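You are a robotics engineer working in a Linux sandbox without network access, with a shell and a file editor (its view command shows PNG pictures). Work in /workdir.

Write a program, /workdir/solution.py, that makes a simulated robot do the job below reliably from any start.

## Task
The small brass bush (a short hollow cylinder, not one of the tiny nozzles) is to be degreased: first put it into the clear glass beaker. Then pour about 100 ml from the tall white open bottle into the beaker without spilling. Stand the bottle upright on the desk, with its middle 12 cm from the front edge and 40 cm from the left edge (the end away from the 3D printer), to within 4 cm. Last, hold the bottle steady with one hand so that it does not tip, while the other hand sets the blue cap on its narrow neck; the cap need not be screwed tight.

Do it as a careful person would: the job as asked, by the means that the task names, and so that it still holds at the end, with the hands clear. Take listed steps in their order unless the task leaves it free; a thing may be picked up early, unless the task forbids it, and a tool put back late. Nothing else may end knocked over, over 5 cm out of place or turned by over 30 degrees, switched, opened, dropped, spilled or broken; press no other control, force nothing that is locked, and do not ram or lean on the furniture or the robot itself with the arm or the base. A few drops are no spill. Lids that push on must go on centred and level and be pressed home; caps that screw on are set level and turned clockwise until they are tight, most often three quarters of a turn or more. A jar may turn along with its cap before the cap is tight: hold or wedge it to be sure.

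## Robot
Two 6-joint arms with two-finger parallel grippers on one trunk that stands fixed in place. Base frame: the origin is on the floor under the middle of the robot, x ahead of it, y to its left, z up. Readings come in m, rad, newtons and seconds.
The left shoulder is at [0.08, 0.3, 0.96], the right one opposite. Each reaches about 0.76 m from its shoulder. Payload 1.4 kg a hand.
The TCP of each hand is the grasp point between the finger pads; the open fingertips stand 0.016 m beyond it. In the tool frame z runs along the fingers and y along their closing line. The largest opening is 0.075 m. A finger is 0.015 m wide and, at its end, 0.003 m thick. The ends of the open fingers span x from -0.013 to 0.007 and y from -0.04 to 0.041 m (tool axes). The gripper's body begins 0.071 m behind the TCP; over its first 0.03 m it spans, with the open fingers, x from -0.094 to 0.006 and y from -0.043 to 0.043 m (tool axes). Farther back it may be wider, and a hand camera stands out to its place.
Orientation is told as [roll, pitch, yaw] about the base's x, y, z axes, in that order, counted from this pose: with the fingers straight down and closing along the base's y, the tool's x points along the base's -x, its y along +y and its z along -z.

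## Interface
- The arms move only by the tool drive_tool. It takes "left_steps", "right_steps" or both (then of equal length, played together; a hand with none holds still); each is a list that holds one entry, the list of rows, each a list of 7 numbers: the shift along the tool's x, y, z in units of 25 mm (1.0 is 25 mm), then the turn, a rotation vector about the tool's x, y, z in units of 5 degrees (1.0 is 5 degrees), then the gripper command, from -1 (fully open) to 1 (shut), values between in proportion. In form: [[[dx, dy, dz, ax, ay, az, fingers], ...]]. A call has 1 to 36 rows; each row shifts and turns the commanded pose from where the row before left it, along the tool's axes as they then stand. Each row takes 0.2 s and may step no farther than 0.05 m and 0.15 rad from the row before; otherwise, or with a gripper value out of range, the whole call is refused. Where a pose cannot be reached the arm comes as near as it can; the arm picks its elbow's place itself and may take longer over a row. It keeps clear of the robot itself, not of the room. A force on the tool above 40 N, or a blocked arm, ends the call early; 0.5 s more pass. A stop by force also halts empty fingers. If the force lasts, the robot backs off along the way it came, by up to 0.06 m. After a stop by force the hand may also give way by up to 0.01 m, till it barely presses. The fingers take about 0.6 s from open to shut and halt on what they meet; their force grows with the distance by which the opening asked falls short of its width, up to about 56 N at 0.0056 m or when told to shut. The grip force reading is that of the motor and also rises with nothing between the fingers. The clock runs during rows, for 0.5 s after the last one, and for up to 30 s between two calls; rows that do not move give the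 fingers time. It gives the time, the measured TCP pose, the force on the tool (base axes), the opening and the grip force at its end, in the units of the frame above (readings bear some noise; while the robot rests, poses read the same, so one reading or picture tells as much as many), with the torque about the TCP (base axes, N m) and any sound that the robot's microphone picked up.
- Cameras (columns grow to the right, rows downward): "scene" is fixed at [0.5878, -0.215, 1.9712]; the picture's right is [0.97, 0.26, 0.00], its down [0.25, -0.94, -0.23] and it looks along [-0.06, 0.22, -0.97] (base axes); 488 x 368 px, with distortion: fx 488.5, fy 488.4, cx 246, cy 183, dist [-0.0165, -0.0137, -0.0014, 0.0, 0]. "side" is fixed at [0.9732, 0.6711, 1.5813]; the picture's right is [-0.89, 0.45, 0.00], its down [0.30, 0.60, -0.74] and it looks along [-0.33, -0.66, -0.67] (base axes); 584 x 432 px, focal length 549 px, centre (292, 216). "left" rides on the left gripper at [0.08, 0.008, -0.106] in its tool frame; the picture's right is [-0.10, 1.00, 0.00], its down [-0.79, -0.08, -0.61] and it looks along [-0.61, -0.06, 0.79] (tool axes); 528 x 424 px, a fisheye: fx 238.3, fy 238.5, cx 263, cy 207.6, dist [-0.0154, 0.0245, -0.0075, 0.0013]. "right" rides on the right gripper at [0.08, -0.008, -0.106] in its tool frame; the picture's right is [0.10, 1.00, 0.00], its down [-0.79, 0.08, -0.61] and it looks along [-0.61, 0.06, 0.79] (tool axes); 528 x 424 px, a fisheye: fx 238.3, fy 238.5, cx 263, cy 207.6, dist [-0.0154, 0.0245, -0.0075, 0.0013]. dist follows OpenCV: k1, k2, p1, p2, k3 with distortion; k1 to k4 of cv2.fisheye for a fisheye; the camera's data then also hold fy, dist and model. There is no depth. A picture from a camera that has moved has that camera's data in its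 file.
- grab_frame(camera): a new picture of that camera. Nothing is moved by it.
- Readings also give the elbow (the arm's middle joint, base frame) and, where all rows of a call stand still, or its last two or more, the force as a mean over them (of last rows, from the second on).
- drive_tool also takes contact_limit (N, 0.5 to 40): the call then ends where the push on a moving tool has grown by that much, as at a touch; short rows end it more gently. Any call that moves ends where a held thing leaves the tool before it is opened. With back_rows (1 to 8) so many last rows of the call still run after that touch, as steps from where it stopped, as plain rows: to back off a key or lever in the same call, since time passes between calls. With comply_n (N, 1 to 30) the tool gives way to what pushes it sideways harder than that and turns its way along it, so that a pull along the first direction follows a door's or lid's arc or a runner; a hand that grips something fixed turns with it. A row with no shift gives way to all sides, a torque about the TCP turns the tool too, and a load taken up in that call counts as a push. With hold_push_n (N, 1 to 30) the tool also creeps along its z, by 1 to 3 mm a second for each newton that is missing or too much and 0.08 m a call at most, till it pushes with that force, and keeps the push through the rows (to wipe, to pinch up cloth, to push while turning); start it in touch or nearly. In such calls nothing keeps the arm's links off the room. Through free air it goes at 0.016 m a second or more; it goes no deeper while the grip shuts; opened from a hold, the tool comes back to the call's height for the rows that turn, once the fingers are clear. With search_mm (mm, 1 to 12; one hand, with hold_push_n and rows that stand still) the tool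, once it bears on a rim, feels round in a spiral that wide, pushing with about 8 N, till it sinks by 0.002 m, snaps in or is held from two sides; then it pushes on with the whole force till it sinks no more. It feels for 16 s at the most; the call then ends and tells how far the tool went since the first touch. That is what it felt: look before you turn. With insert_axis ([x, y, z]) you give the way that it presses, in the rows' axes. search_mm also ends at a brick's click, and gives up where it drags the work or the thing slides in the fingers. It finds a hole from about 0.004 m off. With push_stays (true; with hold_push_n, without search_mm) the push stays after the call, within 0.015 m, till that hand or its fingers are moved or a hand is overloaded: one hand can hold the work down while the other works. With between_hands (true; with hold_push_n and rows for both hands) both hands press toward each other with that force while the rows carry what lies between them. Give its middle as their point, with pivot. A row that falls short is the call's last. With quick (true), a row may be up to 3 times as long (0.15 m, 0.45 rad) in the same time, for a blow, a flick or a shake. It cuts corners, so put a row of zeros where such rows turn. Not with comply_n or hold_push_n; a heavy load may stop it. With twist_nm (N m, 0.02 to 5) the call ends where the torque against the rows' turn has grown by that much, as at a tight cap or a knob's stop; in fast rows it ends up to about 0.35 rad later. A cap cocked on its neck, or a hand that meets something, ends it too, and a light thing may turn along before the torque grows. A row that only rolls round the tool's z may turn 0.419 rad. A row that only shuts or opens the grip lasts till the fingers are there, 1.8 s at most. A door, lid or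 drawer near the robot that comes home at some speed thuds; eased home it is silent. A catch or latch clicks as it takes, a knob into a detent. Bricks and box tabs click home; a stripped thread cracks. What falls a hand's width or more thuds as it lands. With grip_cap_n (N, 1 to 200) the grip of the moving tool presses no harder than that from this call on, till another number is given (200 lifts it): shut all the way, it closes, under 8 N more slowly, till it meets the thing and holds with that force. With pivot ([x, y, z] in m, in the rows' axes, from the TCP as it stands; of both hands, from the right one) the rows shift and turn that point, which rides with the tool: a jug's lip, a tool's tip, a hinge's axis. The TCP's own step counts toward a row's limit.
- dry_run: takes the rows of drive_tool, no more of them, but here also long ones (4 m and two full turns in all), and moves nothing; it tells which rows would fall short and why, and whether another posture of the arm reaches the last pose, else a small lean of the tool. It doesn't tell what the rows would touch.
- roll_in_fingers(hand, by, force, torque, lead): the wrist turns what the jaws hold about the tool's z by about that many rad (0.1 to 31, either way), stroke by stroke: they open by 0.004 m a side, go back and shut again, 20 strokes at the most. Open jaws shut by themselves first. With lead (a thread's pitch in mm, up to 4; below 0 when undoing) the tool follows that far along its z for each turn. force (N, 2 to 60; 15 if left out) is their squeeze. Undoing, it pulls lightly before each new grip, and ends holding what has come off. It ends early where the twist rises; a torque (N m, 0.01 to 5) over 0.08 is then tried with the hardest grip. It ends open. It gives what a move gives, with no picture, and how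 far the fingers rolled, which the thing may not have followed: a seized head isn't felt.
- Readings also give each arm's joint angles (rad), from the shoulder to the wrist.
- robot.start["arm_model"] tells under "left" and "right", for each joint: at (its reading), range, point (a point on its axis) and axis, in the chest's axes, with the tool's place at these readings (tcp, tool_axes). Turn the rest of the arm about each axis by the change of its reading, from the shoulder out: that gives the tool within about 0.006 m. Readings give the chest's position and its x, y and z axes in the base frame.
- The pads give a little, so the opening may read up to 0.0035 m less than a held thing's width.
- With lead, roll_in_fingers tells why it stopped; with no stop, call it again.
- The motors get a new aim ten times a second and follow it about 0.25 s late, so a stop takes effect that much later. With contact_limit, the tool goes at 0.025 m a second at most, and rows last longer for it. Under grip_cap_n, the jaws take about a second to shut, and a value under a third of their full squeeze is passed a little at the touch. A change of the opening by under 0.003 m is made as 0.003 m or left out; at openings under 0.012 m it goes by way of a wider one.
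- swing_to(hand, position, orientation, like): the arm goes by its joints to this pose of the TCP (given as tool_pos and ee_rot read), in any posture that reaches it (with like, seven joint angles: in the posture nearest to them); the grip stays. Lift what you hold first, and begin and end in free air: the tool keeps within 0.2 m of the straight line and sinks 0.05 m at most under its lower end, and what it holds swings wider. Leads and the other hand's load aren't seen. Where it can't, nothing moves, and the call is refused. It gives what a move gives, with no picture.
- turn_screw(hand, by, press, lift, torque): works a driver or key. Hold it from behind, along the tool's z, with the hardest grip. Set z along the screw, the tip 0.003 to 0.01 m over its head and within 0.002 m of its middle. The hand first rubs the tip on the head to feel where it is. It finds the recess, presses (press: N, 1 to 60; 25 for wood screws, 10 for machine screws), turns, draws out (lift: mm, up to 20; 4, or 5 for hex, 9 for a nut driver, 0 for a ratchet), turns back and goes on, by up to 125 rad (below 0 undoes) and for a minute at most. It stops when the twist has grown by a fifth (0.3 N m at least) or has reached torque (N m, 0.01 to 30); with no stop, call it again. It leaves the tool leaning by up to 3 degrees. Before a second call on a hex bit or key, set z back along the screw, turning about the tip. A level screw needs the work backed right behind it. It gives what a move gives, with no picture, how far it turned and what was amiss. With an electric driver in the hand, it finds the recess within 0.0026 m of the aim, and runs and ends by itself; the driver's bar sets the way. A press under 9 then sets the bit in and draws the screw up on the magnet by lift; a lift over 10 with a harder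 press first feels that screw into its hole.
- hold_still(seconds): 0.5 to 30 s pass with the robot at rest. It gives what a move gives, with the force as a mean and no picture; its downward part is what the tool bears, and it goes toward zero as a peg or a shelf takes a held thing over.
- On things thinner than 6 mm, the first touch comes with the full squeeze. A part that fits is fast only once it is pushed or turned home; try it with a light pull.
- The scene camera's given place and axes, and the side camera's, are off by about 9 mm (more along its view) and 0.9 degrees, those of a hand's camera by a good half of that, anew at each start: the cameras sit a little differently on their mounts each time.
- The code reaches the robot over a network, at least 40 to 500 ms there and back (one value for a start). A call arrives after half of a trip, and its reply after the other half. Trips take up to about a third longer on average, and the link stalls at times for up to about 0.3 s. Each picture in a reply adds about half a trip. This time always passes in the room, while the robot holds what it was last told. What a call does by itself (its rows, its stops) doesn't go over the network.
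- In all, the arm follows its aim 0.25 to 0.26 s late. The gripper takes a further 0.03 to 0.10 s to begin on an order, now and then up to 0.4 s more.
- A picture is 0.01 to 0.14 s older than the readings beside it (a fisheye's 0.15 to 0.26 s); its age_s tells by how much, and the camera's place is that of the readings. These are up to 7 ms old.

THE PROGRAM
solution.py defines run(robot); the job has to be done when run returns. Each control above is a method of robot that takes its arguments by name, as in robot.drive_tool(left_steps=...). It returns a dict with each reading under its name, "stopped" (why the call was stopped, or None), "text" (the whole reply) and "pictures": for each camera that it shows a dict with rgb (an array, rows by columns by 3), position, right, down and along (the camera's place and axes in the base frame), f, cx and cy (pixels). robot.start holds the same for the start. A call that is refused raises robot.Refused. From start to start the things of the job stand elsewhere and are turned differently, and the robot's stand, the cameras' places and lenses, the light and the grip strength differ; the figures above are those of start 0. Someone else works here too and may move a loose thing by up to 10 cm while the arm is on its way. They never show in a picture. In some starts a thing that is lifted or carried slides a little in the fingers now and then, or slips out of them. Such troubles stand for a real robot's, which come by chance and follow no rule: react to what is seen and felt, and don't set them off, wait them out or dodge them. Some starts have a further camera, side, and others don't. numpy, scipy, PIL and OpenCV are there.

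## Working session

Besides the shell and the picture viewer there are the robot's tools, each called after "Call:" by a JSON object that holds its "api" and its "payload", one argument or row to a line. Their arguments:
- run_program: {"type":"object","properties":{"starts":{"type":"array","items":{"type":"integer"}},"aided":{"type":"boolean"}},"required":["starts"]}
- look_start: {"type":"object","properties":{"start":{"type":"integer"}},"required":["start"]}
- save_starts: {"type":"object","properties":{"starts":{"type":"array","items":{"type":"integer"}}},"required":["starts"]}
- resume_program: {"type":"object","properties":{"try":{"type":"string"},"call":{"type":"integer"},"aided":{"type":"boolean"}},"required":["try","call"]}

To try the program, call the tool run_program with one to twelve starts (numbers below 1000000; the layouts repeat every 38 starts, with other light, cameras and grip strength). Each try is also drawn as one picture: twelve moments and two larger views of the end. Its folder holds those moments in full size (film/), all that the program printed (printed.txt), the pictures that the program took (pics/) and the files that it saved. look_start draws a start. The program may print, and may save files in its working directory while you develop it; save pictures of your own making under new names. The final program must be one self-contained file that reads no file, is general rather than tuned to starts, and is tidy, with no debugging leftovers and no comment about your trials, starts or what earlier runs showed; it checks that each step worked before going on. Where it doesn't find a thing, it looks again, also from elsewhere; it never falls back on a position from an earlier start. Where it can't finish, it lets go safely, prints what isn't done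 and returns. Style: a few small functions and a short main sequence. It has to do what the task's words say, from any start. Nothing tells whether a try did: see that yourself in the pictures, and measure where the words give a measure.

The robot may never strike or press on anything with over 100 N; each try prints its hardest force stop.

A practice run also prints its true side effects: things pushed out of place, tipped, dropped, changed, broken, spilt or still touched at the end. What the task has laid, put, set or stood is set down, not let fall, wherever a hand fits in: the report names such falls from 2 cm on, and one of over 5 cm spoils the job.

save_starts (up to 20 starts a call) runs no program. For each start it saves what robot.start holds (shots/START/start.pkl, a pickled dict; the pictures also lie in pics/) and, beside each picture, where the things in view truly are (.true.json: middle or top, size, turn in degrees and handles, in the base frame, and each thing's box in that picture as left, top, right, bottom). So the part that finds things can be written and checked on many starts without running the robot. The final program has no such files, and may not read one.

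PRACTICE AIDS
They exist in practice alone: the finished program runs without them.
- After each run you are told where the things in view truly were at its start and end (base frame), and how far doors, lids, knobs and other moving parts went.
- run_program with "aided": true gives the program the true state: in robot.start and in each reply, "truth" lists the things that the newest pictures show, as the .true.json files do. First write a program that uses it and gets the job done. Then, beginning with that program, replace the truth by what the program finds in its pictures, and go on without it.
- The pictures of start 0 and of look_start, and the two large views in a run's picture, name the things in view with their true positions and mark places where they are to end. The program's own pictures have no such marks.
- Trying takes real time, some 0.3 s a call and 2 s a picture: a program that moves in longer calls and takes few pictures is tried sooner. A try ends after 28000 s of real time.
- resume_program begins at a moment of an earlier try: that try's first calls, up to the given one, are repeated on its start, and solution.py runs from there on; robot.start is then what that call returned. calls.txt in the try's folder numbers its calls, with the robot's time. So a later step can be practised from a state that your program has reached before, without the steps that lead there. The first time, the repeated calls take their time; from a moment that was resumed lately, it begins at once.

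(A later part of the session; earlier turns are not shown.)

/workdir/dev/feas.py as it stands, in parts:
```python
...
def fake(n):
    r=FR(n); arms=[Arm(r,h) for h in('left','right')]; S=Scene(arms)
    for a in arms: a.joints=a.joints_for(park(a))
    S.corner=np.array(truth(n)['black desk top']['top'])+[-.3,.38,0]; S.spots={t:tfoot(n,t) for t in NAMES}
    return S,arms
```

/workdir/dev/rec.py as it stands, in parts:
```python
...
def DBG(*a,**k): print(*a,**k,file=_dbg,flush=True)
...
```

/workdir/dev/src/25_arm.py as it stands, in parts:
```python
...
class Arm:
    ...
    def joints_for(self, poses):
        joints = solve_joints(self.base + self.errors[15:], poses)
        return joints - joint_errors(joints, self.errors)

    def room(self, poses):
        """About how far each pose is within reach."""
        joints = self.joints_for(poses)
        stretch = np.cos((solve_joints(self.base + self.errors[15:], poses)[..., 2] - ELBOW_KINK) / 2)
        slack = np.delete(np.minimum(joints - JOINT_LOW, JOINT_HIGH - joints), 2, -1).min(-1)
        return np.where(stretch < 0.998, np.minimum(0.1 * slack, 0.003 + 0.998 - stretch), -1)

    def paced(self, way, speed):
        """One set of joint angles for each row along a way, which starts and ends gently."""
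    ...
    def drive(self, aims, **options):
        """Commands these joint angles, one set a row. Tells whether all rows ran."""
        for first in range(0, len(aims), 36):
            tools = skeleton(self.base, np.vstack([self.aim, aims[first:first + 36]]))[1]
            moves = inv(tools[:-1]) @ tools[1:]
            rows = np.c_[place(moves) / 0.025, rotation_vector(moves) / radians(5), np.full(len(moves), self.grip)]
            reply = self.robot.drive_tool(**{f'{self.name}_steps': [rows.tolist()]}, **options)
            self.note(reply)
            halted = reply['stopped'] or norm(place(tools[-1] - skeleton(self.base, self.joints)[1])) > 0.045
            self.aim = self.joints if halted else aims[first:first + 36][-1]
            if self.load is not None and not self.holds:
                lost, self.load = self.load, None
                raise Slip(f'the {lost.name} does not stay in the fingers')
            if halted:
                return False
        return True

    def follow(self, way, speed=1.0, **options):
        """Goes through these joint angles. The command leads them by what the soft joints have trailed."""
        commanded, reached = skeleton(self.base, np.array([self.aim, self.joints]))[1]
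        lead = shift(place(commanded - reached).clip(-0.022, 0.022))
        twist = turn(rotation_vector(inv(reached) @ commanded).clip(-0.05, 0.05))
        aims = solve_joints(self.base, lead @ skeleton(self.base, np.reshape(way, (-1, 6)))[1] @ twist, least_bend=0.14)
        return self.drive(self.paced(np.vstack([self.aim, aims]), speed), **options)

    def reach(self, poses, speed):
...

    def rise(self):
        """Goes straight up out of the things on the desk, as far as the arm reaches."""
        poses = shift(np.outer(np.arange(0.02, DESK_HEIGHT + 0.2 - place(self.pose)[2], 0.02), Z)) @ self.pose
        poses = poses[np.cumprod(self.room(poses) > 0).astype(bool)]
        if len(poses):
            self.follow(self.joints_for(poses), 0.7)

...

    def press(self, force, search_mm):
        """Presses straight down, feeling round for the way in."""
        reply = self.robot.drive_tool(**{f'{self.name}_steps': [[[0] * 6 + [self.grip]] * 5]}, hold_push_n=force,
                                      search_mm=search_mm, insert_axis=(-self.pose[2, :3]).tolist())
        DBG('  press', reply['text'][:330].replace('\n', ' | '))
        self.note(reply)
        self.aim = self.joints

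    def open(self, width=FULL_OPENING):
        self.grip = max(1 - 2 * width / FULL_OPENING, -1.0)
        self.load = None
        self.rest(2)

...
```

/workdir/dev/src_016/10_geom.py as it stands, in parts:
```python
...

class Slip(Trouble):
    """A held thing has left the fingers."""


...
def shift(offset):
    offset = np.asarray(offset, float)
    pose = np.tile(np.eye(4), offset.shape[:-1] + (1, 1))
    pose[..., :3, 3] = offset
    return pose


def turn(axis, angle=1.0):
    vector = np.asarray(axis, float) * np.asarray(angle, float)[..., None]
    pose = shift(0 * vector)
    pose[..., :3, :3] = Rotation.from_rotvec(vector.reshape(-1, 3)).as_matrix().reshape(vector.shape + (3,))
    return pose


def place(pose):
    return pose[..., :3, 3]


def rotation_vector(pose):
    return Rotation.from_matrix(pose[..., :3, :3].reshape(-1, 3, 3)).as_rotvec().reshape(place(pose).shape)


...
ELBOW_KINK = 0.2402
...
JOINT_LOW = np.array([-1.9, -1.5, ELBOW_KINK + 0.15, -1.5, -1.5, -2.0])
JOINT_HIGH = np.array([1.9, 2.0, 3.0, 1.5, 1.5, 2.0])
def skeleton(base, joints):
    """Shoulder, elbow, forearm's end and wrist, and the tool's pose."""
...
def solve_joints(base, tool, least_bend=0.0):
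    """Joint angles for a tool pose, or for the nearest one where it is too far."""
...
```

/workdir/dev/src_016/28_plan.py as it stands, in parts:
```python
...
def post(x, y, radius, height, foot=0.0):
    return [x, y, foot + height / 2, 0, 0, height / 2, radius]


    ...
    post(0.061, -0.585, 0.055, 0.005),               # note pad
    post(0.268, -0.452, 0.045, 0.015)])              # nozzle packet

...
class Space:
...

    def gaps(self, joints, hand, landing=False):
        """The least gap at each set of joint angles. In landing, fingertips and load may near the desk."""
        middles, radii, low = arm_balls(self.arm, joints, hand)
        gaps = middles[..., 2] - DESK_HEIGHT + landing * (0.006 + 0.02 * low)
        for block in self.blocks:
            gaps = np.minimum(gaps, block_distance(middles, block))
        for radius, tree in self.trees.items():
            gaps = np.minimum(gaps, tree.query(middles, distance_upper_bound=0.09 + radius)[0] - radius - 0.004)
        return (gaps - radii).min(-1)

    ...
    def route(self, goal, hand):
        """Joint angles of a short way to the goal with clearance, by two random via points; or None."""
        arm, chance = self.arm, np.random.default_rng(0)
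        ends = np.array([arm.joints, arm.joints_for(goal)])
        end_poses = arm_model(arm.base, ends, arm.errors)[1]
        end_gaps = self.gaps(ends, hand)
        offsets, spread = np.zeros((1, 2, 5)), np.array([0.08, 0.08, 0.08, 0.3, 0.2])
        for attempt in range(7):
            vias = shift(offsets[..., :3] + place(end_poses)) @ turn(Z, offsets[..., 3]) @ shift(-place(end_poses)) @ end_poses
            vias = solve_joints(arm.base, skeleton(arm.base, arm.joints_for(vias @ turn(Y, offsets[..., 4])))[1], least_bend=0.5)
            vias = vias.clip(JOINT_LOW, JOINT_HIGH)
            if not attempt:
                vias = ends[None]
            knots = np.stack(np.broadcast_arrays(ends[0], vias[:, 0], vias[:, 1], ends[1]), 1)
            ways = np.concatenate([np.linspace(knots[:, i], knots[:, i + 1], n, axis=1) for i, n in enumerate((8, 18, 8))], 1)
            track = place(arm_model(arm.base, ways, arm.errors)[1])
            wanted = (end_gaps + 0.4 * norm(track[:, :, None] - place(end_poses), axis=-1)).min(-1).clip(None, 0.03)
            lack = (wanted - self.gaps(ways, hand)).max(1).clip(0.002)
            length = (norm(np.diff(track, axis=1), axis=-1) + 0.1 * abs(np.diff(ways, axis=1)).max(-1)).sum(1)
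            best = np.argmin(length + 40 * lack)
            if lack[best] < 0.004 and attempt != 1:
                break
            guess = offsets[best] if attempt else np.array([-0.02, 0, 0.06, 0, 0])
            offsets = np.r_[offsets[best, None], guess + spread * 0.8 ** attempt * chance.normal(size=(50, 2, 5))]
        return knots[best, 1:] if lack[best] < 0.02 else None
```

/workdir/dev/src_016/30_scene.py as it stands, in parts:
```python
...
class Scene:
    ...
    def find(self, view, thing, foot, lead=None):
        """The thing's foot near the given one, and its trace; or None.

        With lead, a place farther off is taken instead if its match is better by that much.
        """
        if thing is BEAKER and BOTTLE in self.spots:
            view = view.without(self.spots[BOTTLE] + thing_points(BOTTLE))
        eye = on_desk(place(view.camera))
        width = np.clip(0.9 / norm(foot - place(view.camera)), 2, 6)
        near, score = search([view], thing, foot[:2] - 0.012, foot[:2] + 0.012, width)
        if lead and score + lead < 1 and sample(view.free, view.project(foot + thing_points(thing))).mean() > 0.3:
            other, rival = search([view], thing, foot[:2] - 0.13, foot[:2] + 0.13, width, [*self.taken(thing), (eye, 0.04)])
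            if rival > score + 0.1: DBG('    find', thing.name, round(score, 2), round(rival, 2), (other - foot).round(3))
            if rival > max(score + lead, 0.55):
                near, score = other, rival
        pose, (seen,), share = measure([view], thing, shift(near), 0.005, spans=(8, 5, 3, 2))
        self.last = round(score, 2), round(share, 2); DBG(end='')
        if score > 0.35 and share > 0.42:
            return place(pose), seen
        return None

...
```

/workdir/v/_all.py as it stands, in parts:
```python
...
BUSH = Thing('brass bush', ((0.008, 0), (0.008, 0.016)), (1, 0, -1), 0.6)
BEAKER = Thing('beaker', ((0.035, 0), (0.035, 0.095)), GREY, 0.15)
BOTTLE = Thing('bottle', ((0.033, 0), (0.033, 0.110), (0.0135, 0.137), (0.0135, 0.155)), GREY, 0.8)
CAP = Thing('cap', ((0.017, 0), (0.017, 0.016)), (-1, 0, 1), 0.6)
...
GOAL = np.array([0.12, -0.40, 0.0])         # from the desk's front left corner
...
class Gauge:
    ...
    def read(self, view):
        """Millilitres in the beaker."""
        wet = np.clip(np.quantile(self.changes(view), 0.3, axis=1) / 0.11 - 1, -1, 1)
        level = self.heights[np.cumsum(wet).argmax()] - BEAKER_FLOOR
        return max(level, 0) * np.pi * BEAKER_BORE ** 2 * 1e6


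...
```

```bash
cd /workdir && python3 - <<'EOF'
import re
def sub(path, old, new):
    s=open(path).read(); assert s.count(old)==1, (path, old[:60], s.count(old)); open(path,'w').write(s.replace(old,new))
A='dev/src/25_arm.py'
sub(A,'''        joints = self.joints_for(poses)
        stretch = np.cos((solve_joints(self.base + self.errors[15:], poses)[..., 2] - ELBOW_KINK) / 2)
        slack = np.delete(np.minimum(joints - JOINT_LOW, JOINT_HIGH - joints), 2, -1).min(-1)
        return np.where(stretch < 0.998, np.minimum(0.1 * slack, 0.003 + 0.998 - stretch), -1)
''','''        joints = self.joints_for(poses)
        elbow = np.minimum(joints, solve_joints(self.base + self.errors[15:], poses))[..., 2]
        spare = 0.998 - np.cos((elbow - ELBOW_KINK).clip(0) / 2)
        slack = np.delete(np.minimum(joints - JOINT_LOW, JOINT_HIGH - joints), 2, -1).min(-1)
        return np.where(spare > 0, np.minimum(0.1 * slack, 0.001 + spare / 2), -1)
''')
sub(A,'''        commanded, reached = skeleton(self.base, np.array([self.aim, self.joints]))[1]
        lead = shift(place(commanded - reached).clip(-0.022, 0.022))
        twist = turn(rotation_vector(inv(reached) @ commanded).clip(-0.05, 0.05))
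        aims = solve_joints(self.base, lead @ skeleton(self.base, np.reshape(way, (-1, 6)))[1] @ twist, least_bend=0.14)
        return self.drive(self.paced(np.vstack([self.aim, aims]), speed), **options)
''','''        tools = skeleton(self.base, np.vstack([self.aim, self.joints, way]))[1]
        commanded, reached = tools[:2]
        lead = place(commanded - reached).clip(-0.022, 0.022)
        if norm(place(tools[-1] - reached)) > 0.02:
            lead[2] = max(lead[2], 0)
        twist = turn(rotation_vector(inv(reached) @ commanded).clip(-0.05, 0.05))
        return self.command(shift(lead) @ tools[2:] @ twist, speed)

    def command(self, tools, speed):
        return self.drive(self.paced(np.vstack([self.aim, solve_joints(self.base, tools, least_bend=0.14)]), speed))

    def nudge(self, offset):
        """Shifts the command slowly. Gives how far the hand has moved."""
        before = self.pose
        self.command(shift(offset) @ skeleton(self.base, self.aim)[1], 0.06)
        return place(self.pose - before)
''')
sub(A,'def follow(self, way, speed=1.0, **options):','def follow(self, way, speed=1.0):')
s=open(A).read()
i=s.index('    def press(self'); j=s.index('    def open(self')
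s=s[:i]+s[j:]
s=s.replace('''    def rise(self):''','''    def land(self):
        """Sinks from just above the desk until the hand, or its load, rests on it lightly."""
        for push in range(3):
            moved = self.nudge(-0.005 * Z)
            DBG('  land', (1e3 * moved).round(1), 'elbow', np.degrees(self.joints[2]).round())
            if push and moved[2] > -0.003:
                break

    def rise(self):''')
open(A,'w').write(s)

G='dev/src/10_geom.py'
sub(G,'''class Slip(Trouble):
    """A held thing has left the fingers."""''','''class Setback(Trouble):
    """A step has gone wrong in a way that another try may mend."""''')
sub(A,"raise Slip(f'the {lost.name} does not stay in the fingers')","raise Setback(f'the {lost.name} does not stay in the fingers')")

P='dev/src/28_plan.py'
sub(P,'''    post(0.268, -0.452, 0.045, 0.015)])              # nozzle packet''','''    post(0.268, -0.452, 0.045, 0.015),               # nozzle packet
    post(0.158, -0.092, 0.028, 0.005),               # key tags
    post(0.25, -0.113, 0.028, 0.005)])''')
sub(P,'''    def gaps(self, joints, hand, landing=False):''','''    def apart(self, points):
        """How far points are from the other arm."""
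        return np.min([tree.query(points, distance_upper_bound=0.09 + radius)[0] - radius - 0.004
                       for radius, tree in self.trees.items()], 0)

    def gaps(self, joints, hand, landing=False):''')
sub(P,'''        for radius, tree in self.trees.items():
            gaps = np.minimum(gaps, tree.query(middles, distance_upper_bound=0.09 + radius)[0] - radius - 0.004)
        return (gaps - radii).min(-1)''','''        return (np.minimum(gaps, self.apart(middles)) - radii).min(-1)''')
sub(P,'''            wanted = (end_gaps + 0.4 * norm(track[:, :, None] - place(end_poses), axis=-1)).min(-1).clip(None, 0.03)
            lack = (wanted - self.gaps(ways, hand)).max(1).clip(0.002)
''','''            from_ends = (norm(track[:, :, None] - place(end_poses), axis=-1) - 0.02).clip(0)
            wanted = (end_gaps + 0.4 * from_ends).min(-1).clip(None, 0.03)
            lack = ((wanted - self.gaps(ways, hand)) / (wanted.clip(0) + 0.005)).max(1).clip(0.1)
''')
sub(P,'''            best = np.argmin(length + 40 * lack)
            if lack[best] < 0.004 and attempt != 1:''','''            best = np.argmin(length + 1.5 * lack)
            if lack[best] < 0.2 and attempt != 1:''')
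sub(P,"if lack[best] < 0.02 else None","if lack[best] < 0.6 else None")
S='dev/src/30_scene.py'
sub(S,"        if score > 0.35 and share > 0.42:","        if score > (0.35 if norm(place(pose) - foot) < 0.015 else 0.55) and share > 0.42:")
EOF
cat dev/t6b.py | head -30; python3 - <<'EOF'
import sys; sys.path.insert(0,'/workdir/dev')
from feas import *
for n in range(38):
    S,arms=fake(n); c=S.corner
    print(n,'corner',(c[:2]*1e3).round().astype(int),' '.join('%s %s L%d R%d'%(t.name.split()[-1][:4],((S.spots[t]-c)[:2]*1e3).round().astype(int),*[1e3*norm((S.spots[t]-a.base)[:2]) for a in arms]) for t in (BUSH,BEAKER,BOTTLE,CAP)),'goal',[int(1e3*norm((c+GOAL-a.base)[:2])) for a in arms])
EOF
```

```text
from feas import *
out=[]
for n in range(38):
    s=fake(n)[0]; b=s.spots[BUSH]; k=s.spots[BEAKER]
    a=min(s.arms,key=lambda a:norm((b-a.base)[:2])); u=unit((b-a.base)[:2]); d=(k-b)[:2]
    out.append((round(float(norm((b-a.base)[:2])),3),n,a.name[0],'beaker along/across %d %d'%(1e3*d@u,1e3*(u[0]*d[1]-u[1]*d[0])),'beaker r %.2f'%min(norm((k-x.base)[:2]) for x in s.arms),'goal',(s.corner+GOAL)[:2].round(2)))
for o in sorted(out)[::-1]: print(*o)
0 corner [450 300] bush [ 304 -152] L710 R826 beak [  75 -179] L498 R627 bott [ 150 -448] L701 R560 cap [ 116 -320] L598 R578 goal [648, 547]
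1 corner [350 300] bush [ 322 -154] L631 R757 beak [ 197 -264] L553 R591 bott [  25 -429] L532 R358 cap [  70 -259] L443 R495 goal [572, 456]
2 corner [250 250] bush [ 451 -219] L695 R721 beak [ 185 -250] L480 R480 bott [  68 -361] L485 R319 cap [ 153 -320] L504 R412 goal [546, 344]
3 corner [400 300] bush [ 325 -110] L674 R826 beak [ 165 -194] L540 R647 bott [  60 -447] L599 R428 cap [ 128 -320] L566 R545 goal [609, 501]
4 corner [400 300] bush [ 303 -152] L660 R783 beak [ 147 -174] L517 R647 bott [ 126 -391] L608 R510 cap [  70 -263] L487 R530 goal [609, 501]
5 corner [400 300] bush [ 257 -361] L697 R643 beak [ 194 -277] L601 R624 bott [ 148 -400] L630 R527 cap [  70 -354] L541 R478 goal [609, 501]
6 corner [450 300] bush [ 270 -187] L685 R778 beak [ 226 -282] L677 R693 bott [  45 -430] L611 R467 cap [ 114 -320] L597 R576 goal [648, 547]
7 corner [250 250] bush [ 412 -216] L658 R688 beak [ 225 -292] L537 R488 bott [  84 -367] L498 R329 cap [  70 -285] L424 R371 goal [546, 344]
8 corner [350 250] bush [ 365 -337] L760 R688 beak [ 125 -295] L539 R487 bott [ 129 -502] L693 R421 cap [  70 -381] L561 R397 goal [608, 436]
9 corner [450 300] bush [ 261 -236] L692 R745 beak [ 119 -211] L551 R640 bott [  91 -495] L690 R492 cap [ 128 -320] L608 R588 goal [648, 547]
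10 corner [400 300] bush [ 260 -264] L655 R687 beak [ 192 -205] L570 R662 bott [  75 -471] L627 R434 cap [  70 -280] L496 R520 goal [609, 501]
11 corner [150 250] bush [ 489 -156] L614 R700 beak [ 311 -335] L555 R455 bott [ 124 -435] L530 R242 cap [ 187 -320] L462 R360 goal [496, 258]
12 corner [400 350] bush [ 300 -181] L653 R793 beak [ 246 -314] L642 R675 bott [ 105 -491] L626 R472 cap [ 136 -320] L547 R579 goal [578, 523]
13 corner [250 350] bush [ 489 -298] L722 R764 beak [ 139 -180] L353 R573 bott [  43 -422] L438 R325 cap [ 179 -320] L457 R495 goal [467, 398]
14 corner [350 250] bush [ 203 -142] L529 R639 beak [ 174 -217] L535 R571 bott [ 113 -442] L635 R417 cap [  70 -288] L493 R445 goal [608, 436]
15 corner [400 350] bush [ 357 -125] L701 R872 beak [ 160 -224] L529 R656 bott [ 129 -400] L585 R531 cap [ 112 -320] L526 R559 goal [578, 523]
16 corner [350 300] bush [ 367 -332] L736 R709 beak [ 341 -139] L646 R781 bott [  46 -451] L562 R367 cap [ 203 -320] L587 R566 goal [572, 456]
17 corner [300 400] bush [ 468 -179] L712 R879 beak [ 250 -228] L506 R680 bott [  32 -320] L349 R467 cap [ 145 -320] L443 R540 goal [468, 468]
18 corner [350 250] bush [ 334 -154] L656 R739 beak [ 257 -208] L604 R645 bott [  39 -384] L544 R368 cap [ 173 -320] L592 R516 goal [608, 436]
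19 corner [350 300] bush [ 226 -335] L615 R580 beak [ 195 -225] L534 R613 bott [ 170 -465] L654 R479 cap [ 104 -320] L507 R483 goal [572, 456]
20 corner [400 250] bush [ 216 -270] L641 R622 beak [  91 -222] L509 R541 bott [  44 -368] L567 R424 cap [ 126 -320] L595 R519 goal [643, 483]
21 corner [350 250] bush [ 333 -332] L730 R660 beak [ 212 -205] L563 R609 bott [ 158 -467] L684 R455 cap [  70 -369] L552 R402 goal [608, 436]
22 corner [350 300] bush [ 217 -165] L533 R668 beak [ 105 -226] L455 R543 bott [  55 -481] L591 R364 cap [  70 -377] L521 R423 goal [572, 456]
23 corner [450 300] bush [ 224 -207] L647 R729 beak [ 282 -281] L728 R743 bott [  45 -334] L548 R509 cap [ 142 -320] L620 R601 goal [648, 547]
24 corner [350 250] bush [ 309 -218] L656 R684 beak [ 206 -290] L601 R560 bott [  55 -409] L574 R372 cap [  70 -290] L495 R444 goal [608, 436]
25 corner [450 350] bush [ 320 -176] L721 R853 beak [ 228 -278] L658 R721 bott [  77 -426] L599 R517 cap [  70 -273] L511 R594 goal [618, 567]
26 corner [250 350] bush [ 469 -230] L683 R781 beak [  77 -217] L314 R508 bott [  91 -472] L506 R332 cap [ 121 -320] L411 R453 goal [467, 398]
27 corner [350 300] bush [ 351 -196] L670 R757 beak [ 170 -211] L506 R602 bott [ 153 -429] L616 R474 cap [  70 -355] L505 R435 goal [572, 456]
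28 corner [400 350] bush [ 255 -168] L606 R765 beak [ 211 -264] L591 R672 bott [ 162 -461] L648 R536 cap [  70 -348] L506 R509 goal [578, 523]
29 corner [350 300] bush [ 267 -242] L607 R662 beak [ 173 -293] L547 R555 bott [  69 -459] L582 R385 cap [  70 -363] L511 R431 goal [572, 456]
30 corner [400 350] bush [ 353 -241] L718 R804 beak [ 371 -336] L766 R777 bott [  51 -403] L526 R462 cap [ 193 -320] L597 R626 goal [578, 523]
31 corner [400 250] bush [ 257 -239] L663 R673 beak [  57 -230] L485 R509 bott [  61 -481] L665 R406 cap [  70 -365] L583 R449 goal [643, 483]
32 corner [400 300] bush [ 337 -182] L701 R795 beak [ 246 -343] L679 R639 bott [ 144 -553] L734 R486 cap [ 157 -320] L591 R570 goal [609, 501]
33 corner [400 300] bush [ 340 -166] L699 R806 beak [ 232 -255] L626 R667 bott [ 160 -486] L697 R512 cap [ 132 -320] L570 R548 goal [609, 501]
34 corner [350 300] bush [ 401 -173] L712 R812 beak [ 224 -290] L590 R600 bott [  48 -383] L510 R401 cap [ 139 -320] L535 R512 goal [572, 456]
35 corner [300 400] bush [ 402 -362] L693 R725 beak [ 329 -280] L596 R707 bott [  52 -332] L372 R469 cap [ 150 -320] L447 R544 goal [468, 468]
36 corner [200 300] bush [ 406 -205] L583 R673 beak [ 293 -337] L548 R506 bott [  67 -453] L498 R253 cap [ 176 -320] L449 R422 goal [477, 328]
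37 corner [350 350] bush [ 368 -298] L703 R746 beak [  98 -277] L449 R538 bott [  78 -501] L582 R397 cap [  70 -383] L490 R448 goal [539, 480]
```

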